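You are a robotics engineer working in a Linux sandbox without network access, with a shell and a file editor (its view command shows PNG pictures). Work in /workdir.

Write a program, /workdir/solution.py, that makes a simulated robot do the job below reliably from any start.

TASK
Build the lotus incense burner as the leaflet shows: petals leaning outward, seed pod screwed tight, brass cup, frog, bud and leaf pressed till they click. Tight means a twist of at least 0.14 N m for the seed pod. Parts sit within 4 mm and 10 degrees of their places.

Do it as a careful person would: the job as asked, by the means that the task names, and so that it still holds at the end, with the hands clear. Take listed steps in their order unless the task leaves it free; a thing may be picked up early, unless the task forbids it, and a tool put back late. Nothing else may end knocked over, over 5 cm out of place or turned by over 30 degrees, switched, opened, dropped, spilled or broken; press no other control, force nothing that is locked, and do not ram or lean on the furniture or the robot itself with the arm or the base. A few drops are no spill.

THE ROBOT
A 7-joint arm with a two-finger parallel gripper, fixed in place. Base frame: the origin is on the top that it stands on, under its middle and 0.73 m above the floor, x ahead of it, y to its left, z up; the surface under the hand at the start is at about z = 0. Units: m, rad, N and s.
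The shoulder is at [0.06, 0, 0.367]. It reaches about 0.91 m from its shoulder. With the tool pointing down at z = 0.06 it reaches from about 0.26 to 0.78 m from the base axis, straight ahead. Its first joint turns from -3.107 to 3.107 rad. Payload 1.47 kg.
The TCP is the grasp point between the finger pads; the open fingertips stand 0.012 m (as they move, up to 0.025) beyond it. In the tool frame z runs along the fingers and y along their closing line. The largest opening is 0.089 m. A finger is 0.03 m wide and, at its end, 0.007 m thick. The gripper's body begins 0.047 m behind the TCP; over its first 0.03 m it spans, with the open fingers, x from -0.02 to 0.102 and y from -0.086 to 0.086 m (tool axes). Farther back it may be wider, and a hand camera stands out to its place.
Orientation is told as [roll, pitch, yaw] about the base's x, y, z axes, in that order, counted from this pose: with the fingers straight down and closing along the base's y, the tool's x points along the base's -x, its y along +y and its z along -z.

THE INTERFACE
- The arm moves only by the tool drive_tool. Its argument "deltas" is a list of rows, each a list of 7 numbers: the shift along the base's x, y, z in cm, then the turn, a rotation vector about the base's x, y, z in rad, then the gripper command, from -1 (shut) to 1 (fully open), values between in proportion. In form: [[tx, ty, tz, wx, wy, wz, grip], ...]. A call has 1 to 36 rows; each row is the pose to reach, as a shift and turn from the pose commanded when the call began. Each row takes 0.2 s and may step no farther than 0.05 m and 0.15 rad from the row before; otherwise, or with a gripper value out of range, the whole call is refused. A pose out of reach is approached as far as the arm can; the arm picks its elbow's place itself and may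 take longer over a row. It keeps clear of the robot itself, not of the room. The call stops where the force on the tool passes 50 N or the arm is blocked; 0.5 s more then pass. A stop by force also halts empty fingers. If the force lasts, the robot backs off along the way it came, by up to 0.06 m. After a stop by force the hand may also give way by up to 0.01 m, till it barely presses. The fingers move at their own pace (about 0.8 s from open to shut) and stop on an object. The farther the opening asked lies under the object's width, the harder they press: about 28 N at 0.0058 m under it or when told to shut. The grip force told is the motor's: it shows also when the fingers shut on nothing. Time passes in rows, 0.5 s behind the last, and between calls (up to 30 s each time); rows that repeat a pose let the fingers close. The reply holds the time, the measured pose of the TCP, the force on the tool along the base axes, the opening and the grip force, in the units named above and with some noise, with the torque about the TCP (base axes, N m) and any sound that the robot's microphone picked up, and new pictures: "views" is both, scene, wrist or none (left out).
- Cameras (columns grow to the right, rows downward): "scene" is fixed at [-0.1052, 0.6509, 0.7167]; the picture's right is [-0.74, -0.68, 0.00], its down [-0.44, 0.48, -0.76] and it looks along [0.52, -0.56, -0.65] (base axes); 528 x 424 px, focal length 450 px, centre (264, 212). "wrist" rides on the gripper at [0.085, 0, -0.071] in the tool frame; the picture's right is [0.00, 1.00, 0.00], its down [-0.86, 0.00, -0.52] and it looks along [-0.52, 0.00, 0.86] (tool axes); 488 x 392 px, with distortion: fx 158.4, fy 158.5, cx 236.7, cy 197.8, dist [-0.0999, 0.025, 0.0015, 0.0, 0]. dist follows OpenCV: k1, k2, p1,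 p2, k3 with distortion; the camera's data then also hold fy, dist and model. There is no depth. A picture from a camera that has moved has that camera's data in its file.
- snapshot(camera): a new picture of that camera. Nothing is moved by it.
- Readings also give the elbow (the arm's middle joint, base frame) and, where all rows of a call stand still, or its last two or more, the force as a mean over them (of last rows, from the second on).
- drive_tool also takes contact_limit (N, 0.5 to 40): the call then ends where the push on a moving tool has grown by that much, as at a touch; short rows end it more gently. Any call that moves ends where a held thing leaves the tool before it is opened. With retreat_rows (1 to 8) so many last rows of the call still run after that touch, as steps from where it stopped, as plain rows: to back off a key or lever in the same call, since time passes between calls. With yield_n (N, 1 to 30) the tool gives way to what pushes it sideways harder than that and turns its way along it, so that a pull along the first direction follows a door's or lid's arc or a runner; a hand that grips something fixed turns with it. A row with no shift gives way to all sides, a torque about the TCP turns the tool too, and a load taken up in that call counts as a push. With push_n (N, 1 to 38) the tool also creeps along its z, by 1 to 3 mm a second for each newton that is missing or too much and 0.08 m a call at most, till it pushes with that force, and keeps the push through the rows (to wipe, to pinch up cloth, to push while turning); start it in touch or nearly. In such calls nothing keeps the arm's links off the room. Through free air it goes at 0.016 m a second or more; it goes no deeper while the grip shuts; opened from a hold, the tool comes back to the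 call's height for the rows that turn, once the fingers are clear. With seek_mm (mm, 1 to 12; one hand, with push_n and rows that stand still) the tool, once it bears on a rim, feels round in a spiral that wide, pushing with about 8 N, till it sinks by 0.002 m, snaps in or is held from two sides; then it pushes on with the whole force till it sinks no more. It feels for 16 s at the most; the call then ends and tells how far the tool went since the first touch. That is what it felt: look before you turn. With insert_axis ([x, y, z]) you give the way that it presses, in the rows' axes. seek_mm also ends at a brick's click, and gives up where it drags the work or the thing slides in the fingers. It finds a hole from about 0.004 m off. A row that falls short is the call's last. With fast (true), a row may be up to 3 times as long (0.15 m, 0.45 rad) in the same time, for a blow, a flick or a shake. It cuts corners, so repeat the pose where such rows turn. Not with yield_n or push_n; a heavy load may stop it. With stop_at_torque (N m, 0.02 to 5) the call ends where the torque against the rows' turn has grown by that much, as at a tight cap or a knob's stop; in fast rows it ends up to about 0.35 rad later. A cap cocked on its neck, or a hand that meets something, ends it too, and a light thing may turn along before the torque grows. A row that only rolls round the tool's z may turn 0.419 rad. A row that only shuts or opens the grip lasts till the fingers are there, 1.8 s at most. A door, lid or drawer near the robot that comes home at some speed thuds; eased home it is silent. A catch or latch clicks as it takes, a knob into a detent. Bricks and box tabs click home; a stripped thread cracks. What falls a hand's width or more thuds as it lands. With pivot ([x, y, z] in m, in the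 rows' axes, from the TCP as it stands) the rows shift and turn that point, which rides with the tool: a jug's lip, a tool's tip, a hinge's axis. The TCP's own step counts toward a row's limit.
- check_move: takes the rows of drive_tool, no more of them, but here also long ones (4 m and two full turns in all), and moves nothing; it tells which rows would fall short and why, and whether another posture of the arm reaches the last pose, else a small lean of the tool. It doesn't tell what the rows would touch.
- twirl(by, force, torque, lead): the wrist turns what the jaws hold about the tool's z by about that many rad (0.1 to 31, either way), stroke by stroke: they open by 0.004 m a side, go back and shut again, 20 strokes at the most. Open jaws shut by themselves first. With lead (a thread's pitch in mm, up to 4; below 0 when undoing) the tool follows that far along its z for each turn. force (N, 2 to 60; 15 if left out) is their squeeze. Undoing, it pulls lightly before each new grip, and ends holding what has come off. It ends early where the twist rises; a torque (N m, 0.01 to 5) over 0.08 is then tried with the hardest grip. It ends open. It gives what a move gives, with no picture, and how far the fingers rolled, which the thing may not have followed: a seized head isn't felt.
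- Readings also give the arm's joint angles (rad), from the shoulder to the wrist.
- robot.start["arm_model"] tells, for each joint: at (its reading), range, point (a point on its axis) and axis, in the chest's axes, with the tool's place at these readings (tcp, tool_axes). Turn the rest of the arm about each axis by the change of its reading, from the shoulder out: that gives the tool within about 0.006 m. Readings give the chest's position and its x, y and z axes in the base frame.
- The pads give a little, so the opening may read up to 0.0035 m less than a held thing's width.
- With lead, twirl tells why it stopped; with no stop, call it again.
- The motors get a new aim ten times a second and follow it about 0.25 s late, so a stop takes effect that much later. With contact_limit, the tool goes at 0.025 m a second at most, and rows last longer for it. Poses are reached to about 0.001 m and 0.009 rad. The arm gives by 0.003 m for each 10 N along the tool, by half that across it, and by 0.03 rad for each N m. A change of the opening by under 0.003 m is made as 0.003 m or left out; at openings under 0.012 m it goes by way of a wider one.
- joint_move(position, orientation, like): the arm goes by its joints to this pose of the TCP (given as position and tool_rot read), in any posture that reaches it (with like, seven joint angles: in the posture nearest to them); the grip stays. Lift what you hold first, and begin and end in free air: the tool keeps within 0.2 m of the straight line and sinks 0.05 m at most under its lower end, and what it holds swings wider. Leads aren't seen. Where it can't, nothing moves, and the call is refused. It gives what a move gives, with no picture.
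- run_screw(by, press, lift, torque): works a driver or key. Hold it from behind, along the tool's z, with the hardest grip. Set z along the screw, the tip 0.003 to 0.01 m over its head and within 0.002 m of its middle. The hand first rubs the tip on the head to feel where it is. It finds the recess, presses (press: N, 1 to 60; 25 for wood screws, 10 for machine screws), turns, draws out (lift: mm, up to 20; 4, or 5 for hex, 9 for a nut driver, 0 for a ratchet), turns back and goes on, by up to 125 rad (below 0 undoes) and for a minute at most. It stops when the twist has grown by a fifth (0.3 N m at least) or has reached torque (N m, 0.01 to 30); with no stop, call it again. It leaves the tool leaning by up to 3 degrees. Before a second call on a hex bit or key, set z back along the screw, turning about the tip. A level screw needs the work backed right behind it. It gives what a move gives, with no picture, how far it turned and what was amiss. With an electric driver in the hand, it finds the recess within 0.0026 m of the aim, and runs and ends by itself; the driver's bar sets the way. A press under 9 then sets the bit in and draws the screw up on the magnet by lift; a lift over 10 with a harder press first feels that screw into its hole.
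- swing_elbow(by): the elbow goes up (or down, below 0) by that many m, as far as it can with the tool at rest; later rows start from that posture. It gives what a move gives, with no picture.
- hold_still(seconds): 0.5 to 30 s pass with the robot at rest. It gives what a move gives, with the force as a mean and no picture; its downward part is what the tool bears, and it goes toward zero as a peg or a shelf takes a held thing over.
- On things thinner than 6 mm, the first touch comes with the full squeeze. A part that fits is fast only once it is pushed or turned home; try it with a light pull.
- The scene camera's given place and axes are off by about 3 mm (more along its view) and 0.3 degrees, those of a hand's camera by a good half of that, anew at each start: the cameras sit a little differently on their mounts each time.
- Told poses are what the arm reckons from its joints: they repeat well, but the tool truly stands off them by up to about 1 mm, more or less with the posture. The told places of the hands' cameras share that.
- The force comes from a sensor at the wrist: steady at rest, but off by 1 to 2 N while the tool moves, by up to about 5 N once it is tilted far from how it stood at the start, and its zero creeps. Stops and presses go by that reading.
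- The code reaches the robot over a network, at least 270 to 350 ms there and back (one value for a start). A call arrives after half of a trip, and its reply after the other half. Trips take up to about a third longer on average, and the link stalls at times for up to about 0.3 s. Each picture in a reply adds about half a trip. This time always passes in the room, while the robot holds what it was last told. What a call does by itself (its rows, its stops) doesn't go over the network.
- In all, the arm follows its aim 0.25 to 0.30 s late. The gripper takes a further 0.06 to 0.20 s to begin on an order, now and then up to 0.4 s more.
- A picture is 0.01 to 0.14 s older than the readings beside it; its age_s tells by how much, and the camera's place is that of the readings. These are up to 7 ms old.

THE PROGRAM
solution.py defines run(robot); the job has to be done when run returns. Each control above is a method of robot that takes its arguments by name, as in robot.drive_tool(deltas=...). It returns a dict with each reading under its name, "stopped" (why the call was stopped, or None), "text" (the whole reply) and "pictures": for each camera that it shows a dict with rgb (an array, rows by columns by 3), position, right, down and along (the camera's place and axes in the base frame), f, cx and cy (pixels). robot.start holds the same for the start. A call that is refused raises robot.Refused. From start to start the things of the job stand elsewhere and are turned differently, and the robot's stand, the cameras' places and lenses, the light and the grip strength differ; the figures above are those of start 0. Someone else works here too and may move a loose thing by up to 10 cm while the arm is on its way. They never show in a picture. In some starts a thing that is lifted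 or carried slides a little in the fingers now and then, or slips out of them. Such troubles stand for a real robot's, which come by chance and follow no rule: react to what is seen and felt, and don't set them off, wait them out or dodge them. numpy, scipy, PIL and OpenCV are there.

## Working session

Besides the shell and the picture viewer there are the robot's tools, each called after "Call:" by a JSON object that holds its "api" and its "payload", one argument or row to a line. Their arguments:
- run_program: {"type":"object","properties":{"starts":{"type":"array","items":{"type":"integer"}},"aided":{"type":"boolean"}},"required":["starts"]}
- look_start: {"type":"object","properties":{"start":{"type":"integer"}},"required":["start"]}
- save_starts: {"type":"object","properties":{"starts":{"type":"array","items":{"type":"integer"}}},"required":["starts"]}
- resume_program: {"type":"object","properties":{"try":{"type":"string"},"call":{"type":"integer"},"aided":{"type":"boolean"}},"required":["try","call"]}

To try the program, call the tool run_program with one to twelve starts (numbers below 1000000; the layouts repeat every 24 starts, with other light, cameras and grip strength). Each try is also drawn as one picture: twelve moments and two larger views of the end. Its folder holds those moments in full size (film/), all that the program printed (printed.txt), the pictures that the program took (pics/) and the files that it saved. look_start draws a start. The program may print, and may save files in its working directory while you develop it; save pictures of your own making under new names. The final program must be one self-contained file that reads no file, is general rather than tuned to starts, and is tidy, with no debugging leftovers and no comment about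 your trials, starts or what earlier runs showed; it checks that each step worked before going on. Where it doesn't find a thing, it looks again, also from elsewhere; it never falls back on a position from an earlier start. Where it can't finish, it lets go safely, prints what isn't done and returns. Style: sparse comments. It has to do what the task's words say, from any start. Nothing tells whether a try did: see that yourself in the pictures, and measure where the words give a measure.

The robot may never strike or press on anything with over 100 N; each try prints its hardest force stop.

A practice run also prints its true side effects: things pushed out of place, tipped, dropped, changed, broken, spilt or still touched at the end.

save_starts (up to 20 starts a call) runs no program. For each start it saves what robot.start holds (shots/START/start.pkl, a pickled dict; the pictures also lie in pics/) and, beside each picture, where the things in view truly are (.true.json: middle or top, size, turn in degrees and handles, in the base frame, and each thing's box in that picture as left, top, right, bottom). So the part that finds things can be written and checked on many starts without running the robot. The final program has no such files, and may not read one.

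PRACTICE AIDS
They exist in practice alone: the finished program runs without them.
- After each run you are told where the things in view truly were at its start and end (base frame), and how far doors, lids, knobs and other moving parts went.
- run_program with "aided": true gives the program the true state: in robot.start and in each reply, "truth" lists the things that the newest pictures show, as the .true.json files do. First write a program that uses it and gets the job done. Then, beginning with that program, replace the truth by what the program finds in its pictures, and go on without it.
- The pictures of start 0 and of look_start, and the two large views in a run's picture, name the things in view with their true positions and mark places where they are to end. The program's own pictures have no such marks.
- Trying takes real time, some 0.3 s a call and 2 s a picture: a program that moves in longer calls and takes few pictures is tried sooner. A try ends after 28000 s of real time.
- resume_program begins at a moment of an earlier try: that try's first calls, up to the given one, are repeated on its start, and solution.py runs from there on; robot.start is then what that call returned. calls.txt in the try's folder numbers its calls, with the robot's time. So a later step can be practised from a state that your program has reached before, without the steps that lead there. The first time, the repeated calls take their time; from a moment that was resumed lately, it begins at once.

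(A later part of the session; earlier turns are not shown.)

```bash
cd /workdir; wc -l src/*.py dev/*.py; ls runs | tail -20
```

```text
   100 src/10_geom.py
   116 src/20_shapes.py
   107 src/25_parts.py
   304 src/30_view.py
    84 src/40_chain.py
   270 src/50_hand.py
   273 src/60_world.py
    54 src/65_clutter.py
   286 src/70_plan.py
   155 src/75_scout.py
   276 src/80_skills.py
   164 src/90_run.py
    99 dev/base.py
    14 dev/cam.py
    25 dev/dbg.py
    10 dev/e_close.py
    30 dev/e_collect.py
    20 dev/e_jump.py
     1 dev/e_late.py
    34 dev/e_peck.py
    14 dev/e_screw.py
    58 dev/env.py
    43 dev/f_frog.py
    32 dev/f_petal.py
    18 dev/f_round.py
    19 dev/f_round2.py
    98 dev/fit.py
    58 dev/fitdish.py
    35 dev/fitmodels.py
    55 dev/fitpetal.py
    17 dev/frogdata.py
    12 dev/lay.py
     9 dev/mid.py
     9 dev/obs.py
     5 dev/pics.py
    20 dev/sheet.py
     8 dev/sub.py
    16 dev/t_cal.py
     9 dev/t_chain.py
    44 dev/t_col.py
    26 dev/t_ends.py
    22 dev/t_find.py
    38 dev/t_held.py
    30 dev/t_lay.py
    17 dev/t_plan.py
    77 dev/trace.py
    12 dev/why.py
    10 dev/zoom.py
  3233 total
019_start30
019_start31
019_start33
019_start34
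020_start30
021_start30
022_start30
023_start30
024_start33
024_start43
025_start48
025_start49
025_start50
025_start51
025_start52
025_start53
026_start52
027_start52
028_start52
029_start52
```

```bash
cd /workdir; cat src/10_geom.py src/20_shapes.py src/25_parts.py
```

```text
"""Builds the lotus incense burner in the leaflet's order, guided by the wrist camera and by touch."""
from contextlib import suppress
from copy import copy

import cv2
import numpy as np
from numpy.linalg import inv, norm
from scipy import ndimage
from scipy.interpolate import CubicSpline
from scipy.spatial import ConvexHull, cKDTree
from scipy.spatial.transform import Rotation

MM = 0.001
DEG = np.pi / 180
UP = np.array([0.0, 0.0, 1.0])
LEVEL = 1 - UP
TOOL_DOWN = np.diag([-1.0, 1.0, -1.0])


class Setback(Exception):
    """A step did not work out and has to be looked at anew."""


# ---------------------------------------------------------------- geometry

def unit(v):
    return v / (norm(v, axis=-1, keepdims=True) + 1e-12)


def pose(turn=(0, 0, 0), at=(0, 0, 0)):
    """4x4 poses from rotation vectors and positions; both broadcast."""
    turn, at = np.broadcast_arrays(np.asarray(turn, float), np.asarray(at, float))
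    T = np.zeros(turn.shape[:-1] + (4, 4))
    T[..., :3, :3] = Rotation.from_rotvec(turn.reshape(-1, 3).copy()).as_matrix().reshape(turn.shape + (3,))
    T[..., :3, 3] = at
    T[..., 3, 3] = 1
    return T


def frame(axes, at):
    return pose(Rotation.from_matrix(axes).as_rotvec(), at)


def shift(*v):
    return pose(at=np.squeeze(v))


def yawed(angle):
    return pose(np.multiply.outer(angle, (0, 0, 1.0)))


def pitched(angle):
    return pose(np.multiply.outer(angle, (0, 1.0, 0)))


def rotvec(T):
    return Rotation.from_matrix(T[..., :3, :3].reshape(-1, 3, 3)).as_rotvec().reshape(T.shape[:-2] + (3,))


def put(T, points):
    points = np.asarray(points, float)
    if T.ndim == 2:
        return points @ T[:3, :3].T + T[:3, 3]
    return points @ np.swapaxes(T[..., :3, :3], -1, -2) + T[..., None, :3, 3]


def about(point, turn):
    return pose(turn, point) @ shift(-np.asarray(point))


def between(A, B, share):
    T = pose(np.multiply.outer(share, rotvec(B @ inv(A)))) @ A
    T[..., :3, 3] = A[:3, 3] + np.multiply.outer(share, B[:3, 3] - A[:3, 3])
    return T


def gap(A, B):
    return norm(A[:3, 3] - B[:3, 3]), norm(rotvec(A @ inv(B)))


def tilt_of(T):
    return np.arccos(np.clip(T[..., 2, 2], -1, 1))


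def heading(v):
    return np.arctan2(v[..., 1], v[..., 0])


def polar(angle, radius=1.0, z=0.0):
    return np.stack(np.broadcast_arrays(radius * np.cos(angle), radius * np.sin(angle), z), -1)


def lattice(*axes):
    return np.stack(np.meshgrid(*axes, indexing='ij'), -1).reshape(-1, len(axes))


def thinned(points, step):
    return points[np.unique(np.round(points / step).astype(int) @ (1 << 40, 1 << 20, 1), return_index=True)[1]]


# ---------------------------------------------------------------- shapes (sizes given in mm)

def lathe(profile, sides=32, step=2.0, at=(0, 0)):
    """Mesh of rings from (radius, height) pairs that run from the bottom upward."""
    profile = np.array(profile, float)
    rings = np.vstack([profile[:1]] + [np.linspace(a, b, int(np.ceil(norm(b - a) / step)) + 1)[1:]
                                       for a, b in zip(profile, profile[1:])])
    radius = np.maximum(rings[:, :1], 0.01) * (1 + (np.pi / sides) ** 2 / 3)
    return (polar(np.arange(sides) * 2 * np.pi / sides, radius, rings[:, 1:]) + (*at, 0)) * MM


def slab(thick, wide, low, high, counts=(3, 7, 7), bevel=0.4):
    x, y = thick / 2, wide / 2
    half = np.vstack([np.linspace((x, bevel - y), (x, y - bevel), counts[1] + 1),
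                      np.linspace((x - bevel, y), (bevel - x, y), counts[0] + 1)])
    ring = np.vstack([half, -half])
    inset = ring * (1 - bevel / x, 1 - bevel / y)
    rings = [ring * 0.01, inset] + [ring] * (counts[2] + 1) + [inset, ring * 0.01]
    heights = np.r_[low, low, np.linspace(low + bevel, high - bevel, counts[2] + 1), high, high]
    return np.array([np.c_[r, np.full(len(r), z)] for r, z in zip(rings, heights)]) * MM


def egg(centre, radii, pitch=0.0):
    angles = np.linspace(0, np.pi, 11)
    ball = lathe(np.c_[np.sin(angles), -np.cos(angles)], 16)
    return put(shift(np.multiply(centre, MM)) @ pitched(pitch * DEG), ball * radii)


def blade(lean, length, bow, half_width, hollow, thick):
    """A petal's blade, from tables along its length; it leans toward +x."""
    s = np.r_[0, np.linspace(0, 1, 29), 1]
    stations = (0, 0.07, 0.2, 0.4, 0.6, 0.8, 0.93, 1)
    bow, half_width, hollow, thick = (CubicSpline(stations, row)(s)[:, None]
                                      for row in (bow, half_width, hollow, thick))
    around, ends = (np.arange(28) + 0.5) * np.pi / 14, np.r_[0.02, np.ones(29), 0.02][:, None]
    across, side = np.sin(around) * ends, np.sign(np.cos(around)) * np.abs(np.cos(around)) ** 0.6 * ends
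    along = length[0] + (length[1] - length[0]) * s[:, None] + 0 * across
    mesh = np.stack([bow - hollow * across ** 2 + thick / 2 * side, half_width * across, along], -1)
    return put(pitched(lean * DEG), mesh * MM)


def spots(faces, count):
    """An even choice of faces (middle, normal, area, paint), each standing for the area around it."""
    keys = np.hstack([faces[:, :3] / np.sqrt(faces[:, 6].sum()), 0.12 * faces[:, 3:6]])
    far, owner, chosen = np.full(len(faces), np.inf), np.zeros(len(faces), int), []
    for k in range(count):
        chosen.append(far.argmax())
        new = norm(keys - keys[chosen[-1]], axis=1)
        owner[new < far], far = k, np.minimum(far, new)
    area = np.bincount(owner, faces[:, 6], count)
    mean = np.stack([np.bincount(owner, faces[:, 6] * column, count) for column in faces[:, :6].T], 1)
    return np.c_[mean / (area[:, None] + 1e-12), area / 2, faces[chosen, 7]]


class Shape:
    """Ring meshes, each with its paint; marks are the rims of holes in upward faces, with normals into the hole."""

    def __init__(self, *pieces, marks=None, lowest=-1.0, tint=None):
        self.lowest, self.paints = lowest, [paint for _, paint in pieces]
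        self.meshes = [mesh for mesh, _ in pieces]
        edges, faces = [], []
        for mesh, paint in pieces:
            beside = np.roll(mesh, -1, 1)
            area = np.cross(beside[:-1] - mesh[1:], beside[1:] - mesh[:-1])
            normal = unit(area * 1e6)
            for a, b, left, right in ((mesh[1:-1], beside[1:-1], normal[:-1], normal[1:]),
                                      (mesh[:-1], mesh[1:], np.roll(normal, 1, 1), normal)):
                edges.append(np.stack([(a + b) / 2, b - a, left, right], -2).reshape(-1, 4, 3))
            middle = (mesh[:-1] + mesh[1:] + beside[:-1] + beside[1:]) / 4
            faces.append(np.dstack([middle, normal, norm(area, axis=-1), np.full(area.shape[:2], paint)]))
        self.middle, self.span, self.left, self.right = np.vstack(edges).transpose(1, 0, 2)
        self.spots = np.vstack([spots(f.reshape(-1, 8), 70 if i == 0 else 30) for i, f in enumerate(faces)])
        self.spots[70:, 6] *= 2
        if tint:
            paint, low, high = tint
            self.spots[:70, 7][(self.spots[:70, 2] > low * MM) & (self.spots[:70, 2] < high * MM)] = paint
            self.paints.append(paint)
        self.points = thinned(np.vstack([mesh.reshape(-1, 3) for mesh in self.meshes]), 1.5 * MM)
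        self.centre = (self.points.min(0) + self.points.max(0)) / 2
        self.hull = self.points[ConvexHull(self.points).vertices]
        self.size = norm(self.points - self.centre, axis=1).max()
        self.marks = np.zeros((0, 2, 3)) if marks is None else np.array(marks)

    def draw(self, view, T, mask, corner=0, zoom=1):
        for mesh in self.meshes:
            rings = np.round((view.pixels(put(T, mesh)) - corner) * zoom * 16).astype('i4')
            for i in range(len(rings) - 1):
                cv2.fillConvexPoly(mask, cv2.convexHull(rings[i:i + 2].reshape(-1, 2)), 1, shift=4)
        return mask

    def outline(self, view, T):
        """Points on the visible edges, their outward directions in the picture and their weights."""
        eye = put(inv(T), view.T[:3, 3])
        rays = unit(self.middle - eye)
        left, right = (self.left * rays).sum(1), (self.right * rays).sum(1)
        i = np.flatnonzero((left * right < 0) & (self.middle[:, 2] > self.lowest))
        outward = unit(np.abs(right[i, None]) * self.left[i] + np.abs(left[i, None]) * self.right[i])
        along = unit(np.cross(rays[i], outward))
        length = np.abs((self.span[i] * along).sum(1))
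        marks = self.marks[unit(eye - self.marks[:, 0])[:, 2] > 0.45]
        points, outward = np.vstack([self.middle[i], marks[:, 0]]), np.vstack([outward, marks[:, 1]])
        along, length = np.vstack([along, np.cross(UP, marks[:, 1])]), np.r_[length, np.full(len(marks), 3 * MM)]
        at, ahead, out = (view.pixels(put(T, points + 1e-4 * d)) for d in (0, along, outward))
        weight = length * norm(ahead - at, axis=1) * 1e4
        normal = unit((ahead - at)[:, ::-1] * (1, -1))
        normal *= np.sign((normal * (out - at)).sum(1))[:, None]
        keep = (weight > 0.1) & view.inside(at, 5)
        if keep.any():
            corner = at[keep].min(0) - 4
            size = ((at[keep].max(0) + 4 - corner) * 3).astype(int)
            mask = self.draw(view, T, np.zeros(size[::-1], 'u1'), corner, 3)
            beyond = np.clip(np.round((at + normal - corner) * 3).astype(int), 0, size - 1)
            keep[:len(i)] &= mask[beyond[:len(i), 1], beyond[:len(i), 0]] == 0
        return points[keep], normal[keep], np.minimum(weight[keep], 2.5) / 2


# ---------------------------------------------------------------- the parts

TOP, WOOD, GLAZE, KHAKI, WHITE, PINK, PALE, BRASS, LIME, MOSS, GREEN, BROWN, TEAK = range(13)
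# Hue and its tolerance in degrees, range of saturation, range of brightness; all against the table top.
PAINTS = {TOP: (0, 90, 0, 0.05, -0.5, 0.25), WOOD: (-63, 5, 0.17, 0.33, -0.5, 0.5),
          GLAZE: (-157, 9, 0.2, 0.6, -0.7, 0.5), KHAKI: (-80, 3, 0.17, 0.45, -0.7, 0.6),
          WHITE: (90, 90, 0, 0.12, 0.36, 2), PINK: (23, 14, 0.2, 0.9, -0.8, 2), PALE: (40, 55, 0.08, 0.7, -0.5, 2),
          BRASS: (-72, 8, 0.42, 2, -1.7, 1), LIME: (-95, 4, 0.35, 2, -0.9, 0.8),
          MOSS: (-113, 6, 0.22, 0.5, -0.9, 0.5), GREEN: (-122, 6, 0.45, 1.2, -0.9, 0.6),
          BROWN: (-23, 10, 0.11, 0.36, -2, -0.4), TEAK: (-48, 14, 0.08, 0.45, -1.2, 0.3)}
RACK_TOP = 20 * MM
TAB = 13 * MM
PINK_SEATS = yawed((180 + 72 * np.arange(5)) * DEG) @ shift(25.5 * MM, 0, 41 * MM)
WHITE_SEATS = yawed(72 * np.arange(5) * DEG) @ shift(46 * MM, 0, 27 * MM)
GREEN_SOCKET, PINK_SOCKET, PEG = (76.05, 55.25), (76.05, -55.25), (-88, 0)


def ring_marks(at, radius, z, count):
    outward = polar(np.arange(count) * 2 * np.pi / count)
    return list(np.stack([(outward * radius + (*at, z)) * MM, -outward], 1))


def slot_marks(seats, width):
    edge = [((s * 3, u * width, 0), (-s, 0, 0)) for s in (1, -1) for u in np.linspace(-0.33, 0.33, 5)]
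    edge += [((u, s * width / 2, 0), (0, -s, 0)) for s in (1, -1) for u in (-0.8, 0.8)]
    return [(put(T, np.multiply(at, MM)), T[:3, :3] @ out) for T in seats for at, out in edge]


def socket(at):
    return lathe([(11.5, 13), (9.8, 24.5), (9.3, 25), (0, 25)], 24, at=at)


HUB = Shape((lathe([(57.1, 14), (57.1, 25.5), (56.6, 26.5), (55.6, 27), (35, 27), (35, 39.5), (34.5, 40.5),
                    (33.5, 41), (3.8, 41), (3.8, 55), (0, 55)], 96), KHAKI),
            (socket(GREEN_SOCKET), GREEN), (socket(PINK_SOCKET), PINK),
            marks=slot_marks(PINK_SEATS, 12) + slot_marks(WHITE_SEATS, 16)
            + ring_marks(GREEN_SOCKET, 3.8, 25, 8) + ring_marks(PINK_SOCKET, 3.8, 25, 8), lowest=16.5 * MM)
DISH = Shape((lathe([(116, 0), (120, 14), (114, 15), (100, 11), (58, 10)], 120, 4), GLAZE),
             *zip(HUB.meshes, (KHAKI, GREEN, PINK)), (lathe([(2.9, 10), (2.9, 20), (0, 20)], 8, at=PEG), BRASS))
PINK_SLOTS = pose(at=np.array([(-75, -68, 20), (-75, 0, 20), (-75, 68, 20), (-5, -34, 20), (-5, 34, 20)]) * MM)
WHITE_SLOTS = pose(at=np.array([(-75, -74, 20), (-75, 0, 20), (-75, 74, 20), (0, -37, 20), (0, 37, 20)]) * MM)
PINK_HOLE, WHITE_HOLE = (75, -50), (80, 70)
PINK_RACK, WHITE_RACK = (Shape((slab(210, 220, 0, 20, (70, 70, 4)), WOOD), lowest=15 * MM,
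                               marks=slot_marks(slots, width) + ring_marks(hole, 3.8, 20, 8))
                         for slots, width, hole in ((PINK_SLOTS, 12, PINK_HOLE), (WHITE_SLOTS, 16, WHITE_HOLE)))
PLATE = Shape((slab(280, 350, 0, 100) + (0, 0.04, 0), TOP))
LEAFLET = Shape((put(pitched(28.5 * DEG), slab(3, 420, 0, 301, (1, 50, 40))), WHITE))


class Kind:
    """A sort of part. Its z points up in the finished burner.

    holds are (x, z, width across y) of the places to grip it: the first to fit it, the second only to turn it over.
    lies are the tilts at which it rests; stem is how deep it stands in a rack.
    """

    def __init__(self, name, shape, holds, lies, stem=0.0, spins=True, round=True):
        self.name, self.shape, self.spins, self.round = name, shape, spins, round and spins
        self.holds = [(np.array([x, 0, z]) * MM, width * MM) for x, z, width in holds]
        self.hold, self.stem, self.lies = self.holds[0][0], stem * MM, np.multiply(lies, DEG)
        self.heart = shape.meshes[0].reshape(-1, 3).mean(0)

    def resting(self, tilt, height=0.0):
        """Its pose at that tilt on a flat top, with the heart over the origin."""
        T = pitched(tilt) @ shift(-self.heart)
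        return shift(0, 0, height - put(T, self.shape.hull)[:, 2].min()) @ T

    def rests(self, height):
        """Its poses at rest at that height, the commonest first; a stem or tab may stand in a hole."""
        standing = [self.resting(0, height - self.stem)] if self.stem and height else []
        return standing + [self.resting(tilt, height) for tilt in self.lies]


PINK_PETAL = Kind('pink petal', Shape(
    (blade(22.5, (-1.6, 53.1), (-0.3, 0.9, 2.5, 3.7, 3.4, 1.5, -0.4, -1.7), (5.7, 9.7, 14.6, 17.4, 15, 9.3, 4.4, 1.2),
           (0.4, 1.4, 3.5, 4.9, 3.4, 1.1, 0.2, 0), (4.9, 4.8, 4.7, 4.5, 4.2, 3.9, 3.6, 1.7)), PINK),
    (slab(5.7, 11.75, -13, 0.4), KHAKI), tint=(PALE, -5, 22)),
    [(6.8, 19, 34), (0, -8.5, 11.7)], (69, -113), 12.4, spins=False)
WHITE_PETAL = Kind('white petal', Shape(
    (blade(39, (-2.1, 58.4), (0.1, 1.5, 3.8, 6.1, 6.5, 4.7, 2.3, 0.5), (7.2, 12.3, 18.2, 22.8, 21.8, 14.2, 6.7, 1.5),
           (0.5, 1.9, 4.8, 7.9, 6.2, 1.7, 0.2, 0), (4.9, 4.9, 4.8, 4.7, 4.5, 4.3, 4.2, 2.1)), WHITE),
    (slab(5.8, 15.7, -13, 0.5), KHAKI), tint=(PALE, 40, 50)),
    [(15.5, 21.3, 45.5), (0, -8.5, 15.7)], (51.5, -128), 12.4, spins=False)
POD = Kind('seed pod', Shape(
    (lathe([(0, 0), (10.4, 0), (11.6, 13), (18.6, 27.3), (18.6, 41.1), (18.1, 41.8), (9.2, 41.8), (9.2, 28), (0, 28)],
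           40), LIME), marks=ring_marks((0, 0), 9.2, 41.8, 16)), [(0, 35, 37), (0, 7, 22.5)], (0, 73, 180))
CUP = Kind('brass cup', Shape(
    (lathe([(0, 0), (7.6, 0), (8, 0.6), (8.4, 16.5), (9.1, 17.5), (9.1, 18.6), (8.8, 19), (7, 19), (7, 11.5),
            (0, 11.5)], step=1.5), BRASS),
    marks=ring_marks((0, 0), 7, 19, 14)), [(0, 15, 18), (0, 4, 17.5)], (0, 90, 180))
CONE = Kind('incense cone', Shape(
    (lathe([(0, 0), (6.2, 0), (5.9, 18.6), (3.3, 26.9), (1, 33.5), (0, 34)], 24, 1.5), BROWN)), [(0, 16, 12)], (0, 90))
FROG = Kind('frog', Shape(
    (lathe([(0, 0), (15.8, 0), (16.9, 1.8), (16.9, 10.8), (15.4, 12.4), (0, 12.7)], 40), MOSS),
    (egg((-1.7, 0, 24.1), (13, 7, 5.2), -18), MOSS), (egg((6.1, 0, 29.7), (7.8, 3.4, 3), -9), MOSS),
    *[(egg((x, side * y, z), radii, pitch), MOSS) for side in (1, -1) for x, y, z, radii, pitch in
      ((7.4, 3.7, 32.3, 0.9, 0), (-6.9, 9.9, 20.8, (6.7, 0.8, 0.8), -55), (6.1, 7.3, 19.7, (1.7, 1.9, 7), -13))]),
    [(0, 8.3, 33.8)], (0, 100, -100), round=False)
BUD = Kind('bud', Shape(
    (lathe([(0, 87.5), (7.7, 88.2), (11.9, 92.8), (13.1, 99.5), (12, 105.9), (8.8, 114.1), (1.4, 123), (0, 123.2)]),
     PINK), (lathe([(0, 0), (2.3, 0), (3, 87.5)], 16, 2.5), BRASS)), [(0, 99, 26), (0, 55, 5.6)], (84,), 17)
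LEAF = Kind('leaf', Shape(
    (lathe([(0, 74.6), (3.7, 74.6), (22.4, 79.6), (26.9, 83), (27.2, 88), (26.5, 91), (0, 90)], 48), GREEN),
    (lathe([(0, 0), (2.7, 0), (3.1, 9), (3.7, 74.6)], 16, 2.5), BRASS)),
    [(0, 86, 54), (0, 45, 6.8)], (74, 180), 17)
```

```bash
cd /workdir; cat src/30_view.py src/40_chain.py
```

```text
# ---------------------------------------------------------------- seeing

class Lens:
    """What all pictures share: the camera's true seat, the colour of the light and the leaflet's board."""

    def __init__(self):
        self.correction = np.eye(4)
        self.light = np.ones(3)
        self.board = None


class View:
    def __init__(self, picture, lens, opening):
        self.lens, self.opening = lens, opening
        self.rgb = picture['rgb']
        self.told = frame(np.stack([picture[k] for k in ('right', 'down', 'along')], 1), picture['position'])
        self.focal = np.array([picture['f'], picture.get('fy', picture['f'])])
        self.centre = np.array([picture['cx'], picture['cy']])
        self.dist = np.array(picture.get('dist', np.zeros(5)), float)
        self.nudge = np.eye(4)
        self.cache = {}

    @property
    def T(self):
        return self.told @ self.lens.correction @ self.nudge

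    def kept(self, name, make):
        if name not in self.cache:
            self.cache[name] = make()
        return self.cache[name]

    def project(self, local):
        k1, k2, p1, p2, _ = self.dist.tolist()
        depth = np.maximum(local[..., 2], 1e-3)
        x, y = np.clip(local[..., 0] / depth, -3, 3), np.clip(local[..., 1] / depth, -3, 3)
        r2 = x * x + y * y
        gain = 1 + r2 * (k1 + k2 * r2) + 2 * (p1 * y + p2 * x)
        return np.stack([x * gain + p2 * r2, y * gain + p1 * r2], -1) * self.focal + self.centre

    def pixels(self, points):
        return self.project(put(inv(self.T), points))

    def rays(self, pixels):
        matrix = np.array([[self.focal[0], 0, self.centre[0]], [0, self.focal[1], self.centre[1]], [0, 0, 1]])
        flat = cv2.undistortPoints(np.array(pixels, float).reshape(-1, 1, 2), matrix, self.dist)[:, 0]
        return unit(np.c_[flat, np.ones(len(flat))]) @ self.T[:3, :3].T

    def inside(self, pixels, margin=0):
        return ((pixels >= margin) & (pixels <= np.array(self.rgb.shape[1::-1]) - 1 - margin)).all(-1)

    def read(self, image, pixels):
        """The image's values at the nearest pixels, or at its border."""
        index = np.round(pixels).astype('i4')
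        return image[np.clip(index[..., 1], 0, image.shape[0] - 1), np.clip(index[..., 0], 0, image.shape[1] - 1)]

    def hand_mask(self):
        """Where the picture shows the hand, or ends."""
        def make():
            mask = np.zeros(self.rgb.shape[:2], 'u1')
            to_camera = inv(CAMERA @ self.lens.correction)
            blocks = hand_blocks(self.opening, self.opening)[:5]
            for (x0, x1, y0, y1, z), back in zip(blocks, np.r_[blocks[1:4, 4] - 2 * MM, -0.075, -0.09]):
                for side in (1, -1):
                    corners = lattice((x0, x1), np.linspace(y0, y1, 4) * side, np.linspace(back, z, 4))
                    corners = self.project(put(to_camera, corners))
                    cv2.fillConvexPoly(mask, cv2.convexHull(np.round(corners).astype('i4')), 1)
            mask[:3], mask[:, 0], mask[:, -1], mask[int(0.79 * len(mask)):] = 1, 1, 1, 1
            return cv2.dilate(mask, np.ones((3, 3), 'u1')) > 0
        return self.kept('hand', make)

    def shows(self, points, pixels):
        """Whether the points are hidden neither by the hand nor by the leaflet."""
        free = ~self.read(self.hand_mask(), pixels)
        if self.lens.board is not None:
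            eye, local = put(inv(self.lens.board), self.T[:3, 3]), put(inv(self.lens.board), points)
            hit = eye + (local - eye) * (eye[0] / (eye[0] - local[..., :1] + 1e-9))
            free = free & ~((local[..., 0] * eye[0] < 0) & (np.abs(hit[..., 1]) < 0.215) & (hit[..., 2] < 0.305))
        return free

    def tones(self):
        """Per pixel two log colour ratios and the log brightness, all against the table top's."""
        def make():
            logs = np.log(cv2.GaussianBlur(self.rgb.astype('f4'), (0, 0), 0.6) / self.lens.light.astype('f4') + 0.08)
            red, blue, level = logs[..., 0] - logs[..., 1], logs[..., 2] - logs[..., 1], logs.mean(-1)
            plain = (np.hypot(red, blue) < 0.08) & (np.abs(level) < 0.7) & ~self.hand_mask()
            small = (slice(None, None, 4),) * 2
            weight, around = plain[small].astype('f4'), 0.08
            for _ in range(3):
                total = cv2.GaussianBlur(weight, (0, 0), 7) + 0.02
                around = (cv2.GaussianBlur(weight * level[small], (0, 0), 7) + 0.02 * np.mean(around)) / total
                weight = plain[small] / (1 + ((level[small] - around) / 0.12) ** 4)
            return np.dstack([red, blue, level - cv2.resize(around, level.shape[::-1])])
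        return self.kept('tones', make)

    def paint(self, paint, blur=0.0):
        """How much each pixel looks like that paint, from 0 to 1."""
        def make():
            if blur:
                return cv2.GaussianBlur(self.paint(paint), (0, 0), blur)
            red, blue, level = np.moveaxis(self.tones(), -1, 0)
            hue, slack, low, high, dim, bright = PAINTS[paint]
            strength = np.hypot(red, blue)
            off = np.abs((np.arctan2(blue, red) - hue * DEG + np.pi) % (2 * np.pi) - np.pi)
            misfit = np.square(np.maximum(off - slack * DEG, 0) * strength / (0.015 + 0.06 * strength)) * (slack < 90)
            misfit += np.square((strength - np.clip(strength, low, high)) / (0.02 + 0.18 * low))
            misfit += np.square((level - np.clip(level, dim, bright)) / 0.09)
            return np.exp(-0.5 * misfit).astype('f4')
        return self.kept((paint, blur), make)

    def edges(self, at, normal, reach):
        """Offset along each normal of the nearest clear edge, and how clear it is."""
        steps = np.arange(-reach - 2, reach + 2.01, 0.5)
        line, side = at[:, None] + steps[:, None] * normal[:, None], normal[:, None, ::-1] * (0.7, -0.7)
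        image = self.kept('image', lambda: self.rgb.astype('f4') * np.float32(110 / self.lens.light))
        profile = sum(cv2.remap(image, (line + s * side).astype('f4'), None, cv2.INTER_CUBIC,
                                borderMode=cv2.BORDER_REPLICATE) for s in (-1, 0, 1)) / 3
        slope, steps = profile[:, 2:] - profile[:, :-2], steps[2:-2]
        grey = slope.mean(-1, keepdims=True)
        strength = np.sqrt(grey[..., 0] ** 2 + 3 * ((slope - grey) ** 2).sum(-1))
        left, peak, right = strength[:, :-2], strength[:, 1:-1], strength[:, 2:]
        merit = (peak >= right) & (peak > left) & (np.abs(steps) <= reach)
        merit = merit * np.sqrt(peak) * np.minimum(peak / 8, 1) * np.exp(-0.6 * (steps / reach) ** 2)
        best = merit.argmax(1)
        left, peak, right = (a[np.arange(len(at)), best] for a in (left, peak, right))
        offset = steps[best] + 0.25 * (left - right) / np.minimum(left - 2 * peak + right, -1e-6)
        found = merit.max(1) > 0
        return offset * found, np.clip((peak - 2) / 12, 0, 1) * found


def twist(x):
    return pose(x[3:], x[:3])


def spread(T, slide, lift, tip, spin):
    """Covariance of a pose, in its own axes, from deviations along and about the level and upright axes."""
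    axes = np.kron(np.eye(2), T[:3, :3])
    return axes.T @ np.diag(np.square([slide, slide, lift, tip, tip, spin])) @ axes


def fit(shape, T, prior, views, reaches, covers=(), ground=None, slack=0.25 * MM, calibrate=False):
    """Fits a shape's edges to the views, past the covers (shape, pose) and above the ground.

    Each view may be nudged by the slack, and may show the shape swollen by a part of a pixel.
    Returns the pose, the length of the visible outline and the share of it that lies on edges.
    """
    if not views:
        return T, 0.0, 0.0
    size = 12 + 7 * len(views)
    lens, start, seat = views[0].lens, T, views[0].lens.correction
    stiffness = np.diag(1 / np.square(np.r_[np.ones(6), np.repeat((2 * MM, 0.004) if calibrate else (1e-7, 1e-7), 3),
                                            np.tile([slack] * 3 + [2.5 * slack] * 3 + [0.35], len(views))]))
    stiffness[:6, :6] = inv(prior)
    x, visible, support = np.zeros(size), 0.0, 0.0
    masks = [cover_masks(view, covers, put(T, shape.centre), shape.size) for view in views]
    for reach in reaches:
        rows, misses, weights, visible, support = [], [], [], 0.0, 0.0
        for k, (view, mask) in enumerate(zip(views, masks)):
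            points, normal, length = shape.outline(view, T)
            world, first = put(T, points), 12 + 7 * k
            at, depth = view.pixels(world), norm(world - view.T[:3, 3], axis=1)
            seen = view.shows(world, at) & (view.read(mask, at) > depth)
            if ground:
                seen &= ~sunk(world, ground)
            if seen.sum() < 4:
                continue
            points, normal, length, world, at = (a[seen] for a in (points, normal, length, world, at))
            miss, clear = view.edges(at + x[first + 6] * normal, normal, reach)
            pull = np.stack([((view.pixels(world + d) - at) * normal).sum(1) for d in np.eye(3) * 1e-5], 1) * 1e5
            row = np.zeros((len(at), size))
            own, held = pull @ T[:3, :3], pull @ view.T[:3, :3]
            row[:, :6] = np.hstack([own, np.cross(points, own)])
            row[:, 6:12] = -np.hstack([held, np.cross(put(inv(view.T), world), held)])
            row[:, first:first + 6], row[:, first + 6] = row[:, 6:12], 1
            rows.append(row), misses.append(miss), weights.append(length * clear)
            visible += length.sum()
        if not rows:
            break
        J, miss, weight, step = np.vstack(rows), np.concatenate(misses), np.concatenate(weights), np.zeros(size)
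        for scale in np.maximum(reach * np.array([0.8, 0.4, 0.25, 0.25]), 0.35):
            trust = weight / (1 + ((miss - J @ step) / scale) ** 2) ** 1.5 / 0.45 ** 2
            step = np.linalg.solve(J.T @ (trust[:, None] * J) + stiffness, J.T @ (trust * miss) - stiffness @ x)
        x += step
        support = (weight * np.exp(-((miss - J @ step) / 0.7) ** 2)).sum() / visible
        T, lens.correction = start @ twist(x[:6]), seat @ twist(x[6:12]) if calibrate else seat
        for view, nudge in zip(views, x[12:].reshape(-1, 7)):
            view.nudge = twist(nudge[:6])
    for view in views:
        view.nudge = np.eye(4)
    return T, visible, support


def drift(shape, A, B, view):
    """By how many pixels the shape's visible outline differs between two poses."""
    points, normal, length = shape.outline(view, A)
    at = view.pixels(put(A, points))
    moved = ((view.pixels(put(B, points)) - at) * normal).sum(1)
    weight = length * view.shows(put(A, points), at)
    return np.sqrt((weight * moved ** 2).sum() / (weight.sum() + 1e-9))


def sunk(points, ground):
    height = ground(points)
    return (height > 0) & (points[..., 2] < height + 1 * MM)


def cover_masks(view, covers, centre, size):
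    """Per pixel the distance from which on something is hidden by the covers."""
    depth, eye = np.full(view.rgb.shape[:2], 9.0, 'f4'), view.T[:3, 3]
    for shape, T in covers:
        middle = put(T, shape.centre)
        if norm(np.cross(middle - eye, unit(centre - eye))) < shape.size + size:
            mask = cv2.dilate(shape.draw(view, T, np.zeros(depth.shape, 'u1')), np.ones((5, 5), 'u1')) > 0
            depth[mask] = np.minimum(depth[mask], norm(middle - eye) - 0.3 * shape.size)
    return depth


def likeness(shape, poses, views, blur, ground=None):
    """For each pose the seen area that has the shape's paints less that which has not, and the seen area."""
    points, normals, area, paints = shape.spots[:, :3], shape.spots[:, 3:6], shape.spots[:, 6], shape.spots[:, 7]
    area = area / area.sum()
    if ground:
        area = area * ~sunk(put(poses, points), ground)
    score, total = np.zeros(len(poses)), np.full(len(poses), 1e-6)
    for view in views:
        T = (inv(view.T) @ poses).astype('f4')
        local = put(T, points)
        facing = -(normals @ np.swapaxes(T[:, :3, :3], 1, 2) * unit(local)).sum(-1)
        at = view.project(local)
        weight = area * np.maximum(facing, 0) * ~view.read(view.hand_mask(), at) / len(views)
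        for paint in set(shape.paints):
            i = paints == paint
            score += (weight[:, i] * (1.5 * view.read(view.paint(paint, blur), at[:, i]) - 0.5)).sum(1)
        total += weight.sum(1)
    return score, total


def drawn(view, things):
    mask = np.zeros(view.rgb.shape[:2], 'u1')
    for shape, T in things:
        if put(inv(view.T) @ T, shape.centre)[2] > 0.04:
            shape.draw(view, T, mask)
    return mask


def halo(shape, T, view, covers):
    """How much of the shape's main paint lies just outside its outline."""
    points, normal, length = shape.outline(view, T)
    at = view.pixels(put(T, points)) + 2.5 * normal
    length = length * (view.read(cover_masks(view, covers, put(T, shape.centre), shape.size), at) > 8)
    outside = view.read(drawn(view, [(shape, T)]), at) == 0
    return (length * outside * view.read(view.paint(shape.paints[0]), at)).sum() / (length.sum() + 1e-9)


def climb(merit, poses, pivot, steps, random, keep=24):
    """Improves the best of the poses by random steps (shift, turn) about their pivot; the best come first."""
    values = merit(poses, 0)
    for stage, (slide, turn) in enumerate(steps):
        order = np.argsort(-values)[:max(keep, 3 * keep >> stage)]
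        poses, count = poses[order], len(order)
        moves = pose(random.normal(size=(count, 14, 3)) * turn, random.normal(size=(count, 14, 3)) * slide)
        moves[:, 0] = np.eye(4)
        centres = pose(at=put(poses, [pivot]))
        tries = centres @ moves @ inv(centres) @ poses[:, None]
        values = merit(tries.reshape(-1, 4, 4), stage / len(steps)).reshape(count, -1)
        poses, values = tries[np.arange(count), values.argmax(1)], values.max(1)
    return poses[np.argsort(-values)]


def nearest_views(views, point, count):
    """The nearest views that show the point, from different sides."""
    views = [v for v in views if v.shows(point, v.pixels(point)) and v.inside(v.pixels(point), 12)]
    chosen = []
    for view in sorted(views, key=lambda v: norm(v.T[:3, 3] - point)):
        if all(unit(view.T[:3, 3] - point) @ unit(v.T[:3, 3] - point) < 0.985 for v in chosen):
            chosen.append(view)
    return chosen[:count]


def votes(views, paint, points, size, known=()):
    """How well the views agree on a patch of that paint and about that size at the points, known things aside."""
    score, total = np.zeros(len(points)), np.zeros(len(points))
    for view in views:
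        at, far = view.pixels(points), norm(points - view.T[:3, 3], axis=1)
        taken = drawn(view, [(shape, T) for shape, T in known if paint in shape.paints])
        image = view.paint(paint) * (1 - cv2.dilate(taken, np.ones((3, 3), 'u1')))
        blur = max(0.25 * size * view.focal[0] / (view.T[2, 3] + 0.05), 0.6)
        patch = cv2.GaussianBlur(image, (0, 0), blur) - cv2.GaussianBlur(image, (0, 0), 4 * blur)
        weight = view.shows(points, at) * np.minimum(0.4 / far, 1.2) ** 3
        score += weight * view.read(patch, at)
        total += weight
    return score / (total + 0.6)


def table_colour(views):
    """The colour of the top, as the commonest dull colour in the views."""
    colours = np.vstack([view.rgb[4:220:3, ::3].reshape(-1, 3) for view in views]) + 1.0
    ratios = np.log(colours[:, ::2] / colours[:, 1:2])
    mode = np.median(ratios, 0)
    for _ in range(8):
        near = norm(ratios - mode, axis=1) < 0.06
        mode = np.median(ratios[near], 0)
    return np.median(colours[near, 1]) * np.exp([mode[0], 0, mode[1]])


# ---------------------------------------------------------------- the arm

class Chain:
    """Kinematics of the arm, for many postures at once."""

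    def __init__(self, start):
        model, chest = start['arm_model'], np.array(start['chest position'])
        self.rest = np.array(model['at'])
        self.low, self.high = np.array(model['range']).T
        self.points = np.array(model['point']) + chest
        self.axes = unit(np.array(model['axis'], float))
        self.tool = frame(np.array(model['tool_axes']).T, np.array(model['tcp']) + chest)
        self.foot = self.points[0] * (1, 1, 0)
        self.cross = np.cross(np.eye(3), self.axes[:, None])

    def forward(self, q):
        """Tool poses, joint points and joint axes."""
        R, t = np.tile(np.eye(3), (len(q), 1, 1)), np.zeros((len(q), 3))
        points, axes = [], []
        for point, axis, K, angle in zip(self.points, self.axes, self.cross, (q - self.rest).T):
            points.append(R @ point + t)
            axes.append(R @ axis)
            R = R @ (np.eye(3) + np.sin(angle)[:, None, None] * K + (1 - np.cos(angle))[:, None, None] * (K @ K))
            t = points[-1] - R @ point
        T = np.tile(np.eye(4), (len(q), 1, 1))
        T[:, :3, :3], T[:, :3, 3] = R, t
        return T @ self.tool, np.stack(points, 1), np.stack(axes, 1)

    def solve(self, T, q, rounds=30):
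        """Postures near q that reach T, and whether they do."""
        q, todo = np.array(q, float), np.arange(len(T))
        low, high = self.low + 0.12, self.high - 0.12
        for _ in range(rounds):
            now, points, axes = self.forward(q[todo])
            error = np.hstack([T[todo, :3, 3] - now[:, :3, 3], 0.25 * rotvec(T[todo] @ inv(now))])
            busy = np.abs(error).max(1) > 0.5 * MM
            todo, error, now, points, axes = todo[busy], error[busy], now[busy], points[busy], axes[busy]
            if not len(todo):
                break
            J = np.concatenate([np.cross(axes, now[:, None, :3, 3] - points), 0.25 * axes], -1)
            for _ in range(2):
                normal = np.swapaxes(J, 1, 2) @ J + 2e-4 * np.eye(6)
                step = (J @ np.linalg.solve(normal, error[..., None]))[..., 0]
                J[((q[todo] <= low) & (step < 0)) | ((q[todo] >= high) & (step > 0))] = 0
            step *= np.minimum(1, 0.5 / (np.abs(step).max(1, keepdims=True) + 1e-9))
            q[todo] = np.clip(q[todo] + step, low, high)
        done = np.ones(len(T), bool)
        done[todo] = False
        return q, done

    def seeds(self, T, swing, flip):
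        """Rough postures for T with the elbow swung aside and the wrist flipped or not."""
        wrist = T[:, :3, 3] - 0.247 * T[:, :3, 2] - self.points[0]
        wrist -= unit(wrist * (1, 1, 0)) * (-0.06 if flip else 0.06)
        span = np.clip(norm(wrist, axis=1), 0.15, 0.63)
        bend = np.arccos(np.clip((span ** 2 - 0.298 ** 2 - 0.351 ** 2) / (2 * 0.298 * 0.351), -1, 1))
        lift = np.arctan2(0.351 * np.sin(bend), 0.298 + 0.351 * np.cos(bend))
        q = np.zeros((len(T), 7))
        q[:, 0] = heading(wrist) - 0.8 * swing
        q[:, 1] = np.arctan2(norm(wrist[:, :2], axis=1), wrist[:, 2]) - lift - 0.18
        q[:, 2] = swing
        q[:, 3] = bend + 0.4
        _, _, axes = self.forward(q)
        along, hinge, z = axes[:, 4], axes[:, 5], T[:, :3, 2]
        wanted = unit(np.cross(along, z)) * (-1 if flip else 1)
        q[:, 4] = np.arctan2((np.cross(hinge, wanted) * along).sum(1), (hinge * wanted).sum(1))
        q[:, 5] = np.arccos(np.clip((along * z).sum(1), -1, 1)) * (-1 if flip else 1)
        q[:, 6] = rotvec(inv(self.forward(q)[0]) @ T)[:, 2]
        return np.clip(q, self.low + 0.12, self.high - 0.12)

    def balls(self, q):
        """Centres of the balls, of radii BALLS, that cover the links."""
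        T, points, axes = self.forward(q)
        shoulder, elbow, wrist = points[:, 1], points[:, 3], points[:, 4]
        centres = [shoulder + s * (elbow - shoulder) for s in (0.5, 0.75, 1)]
        centres += [wrist - s * axes[:, 4] for s in (0.3, 0.22, 0.15, 0.08)]
        centres += [wrist + s * axes[:, 5] for s in (-0.03, 0.03)]
        centres += [T[:, :3, 3] - s * T[:, :3, 2] for s in (0.27, 0.22, 0.17, 0.12)]
        return np.stack(centres, 1)


BALLS = np.array([65, 70, 80, 60, 52, 52, 52, 52, 52, 48, 48, 48, 48]) * MM
```

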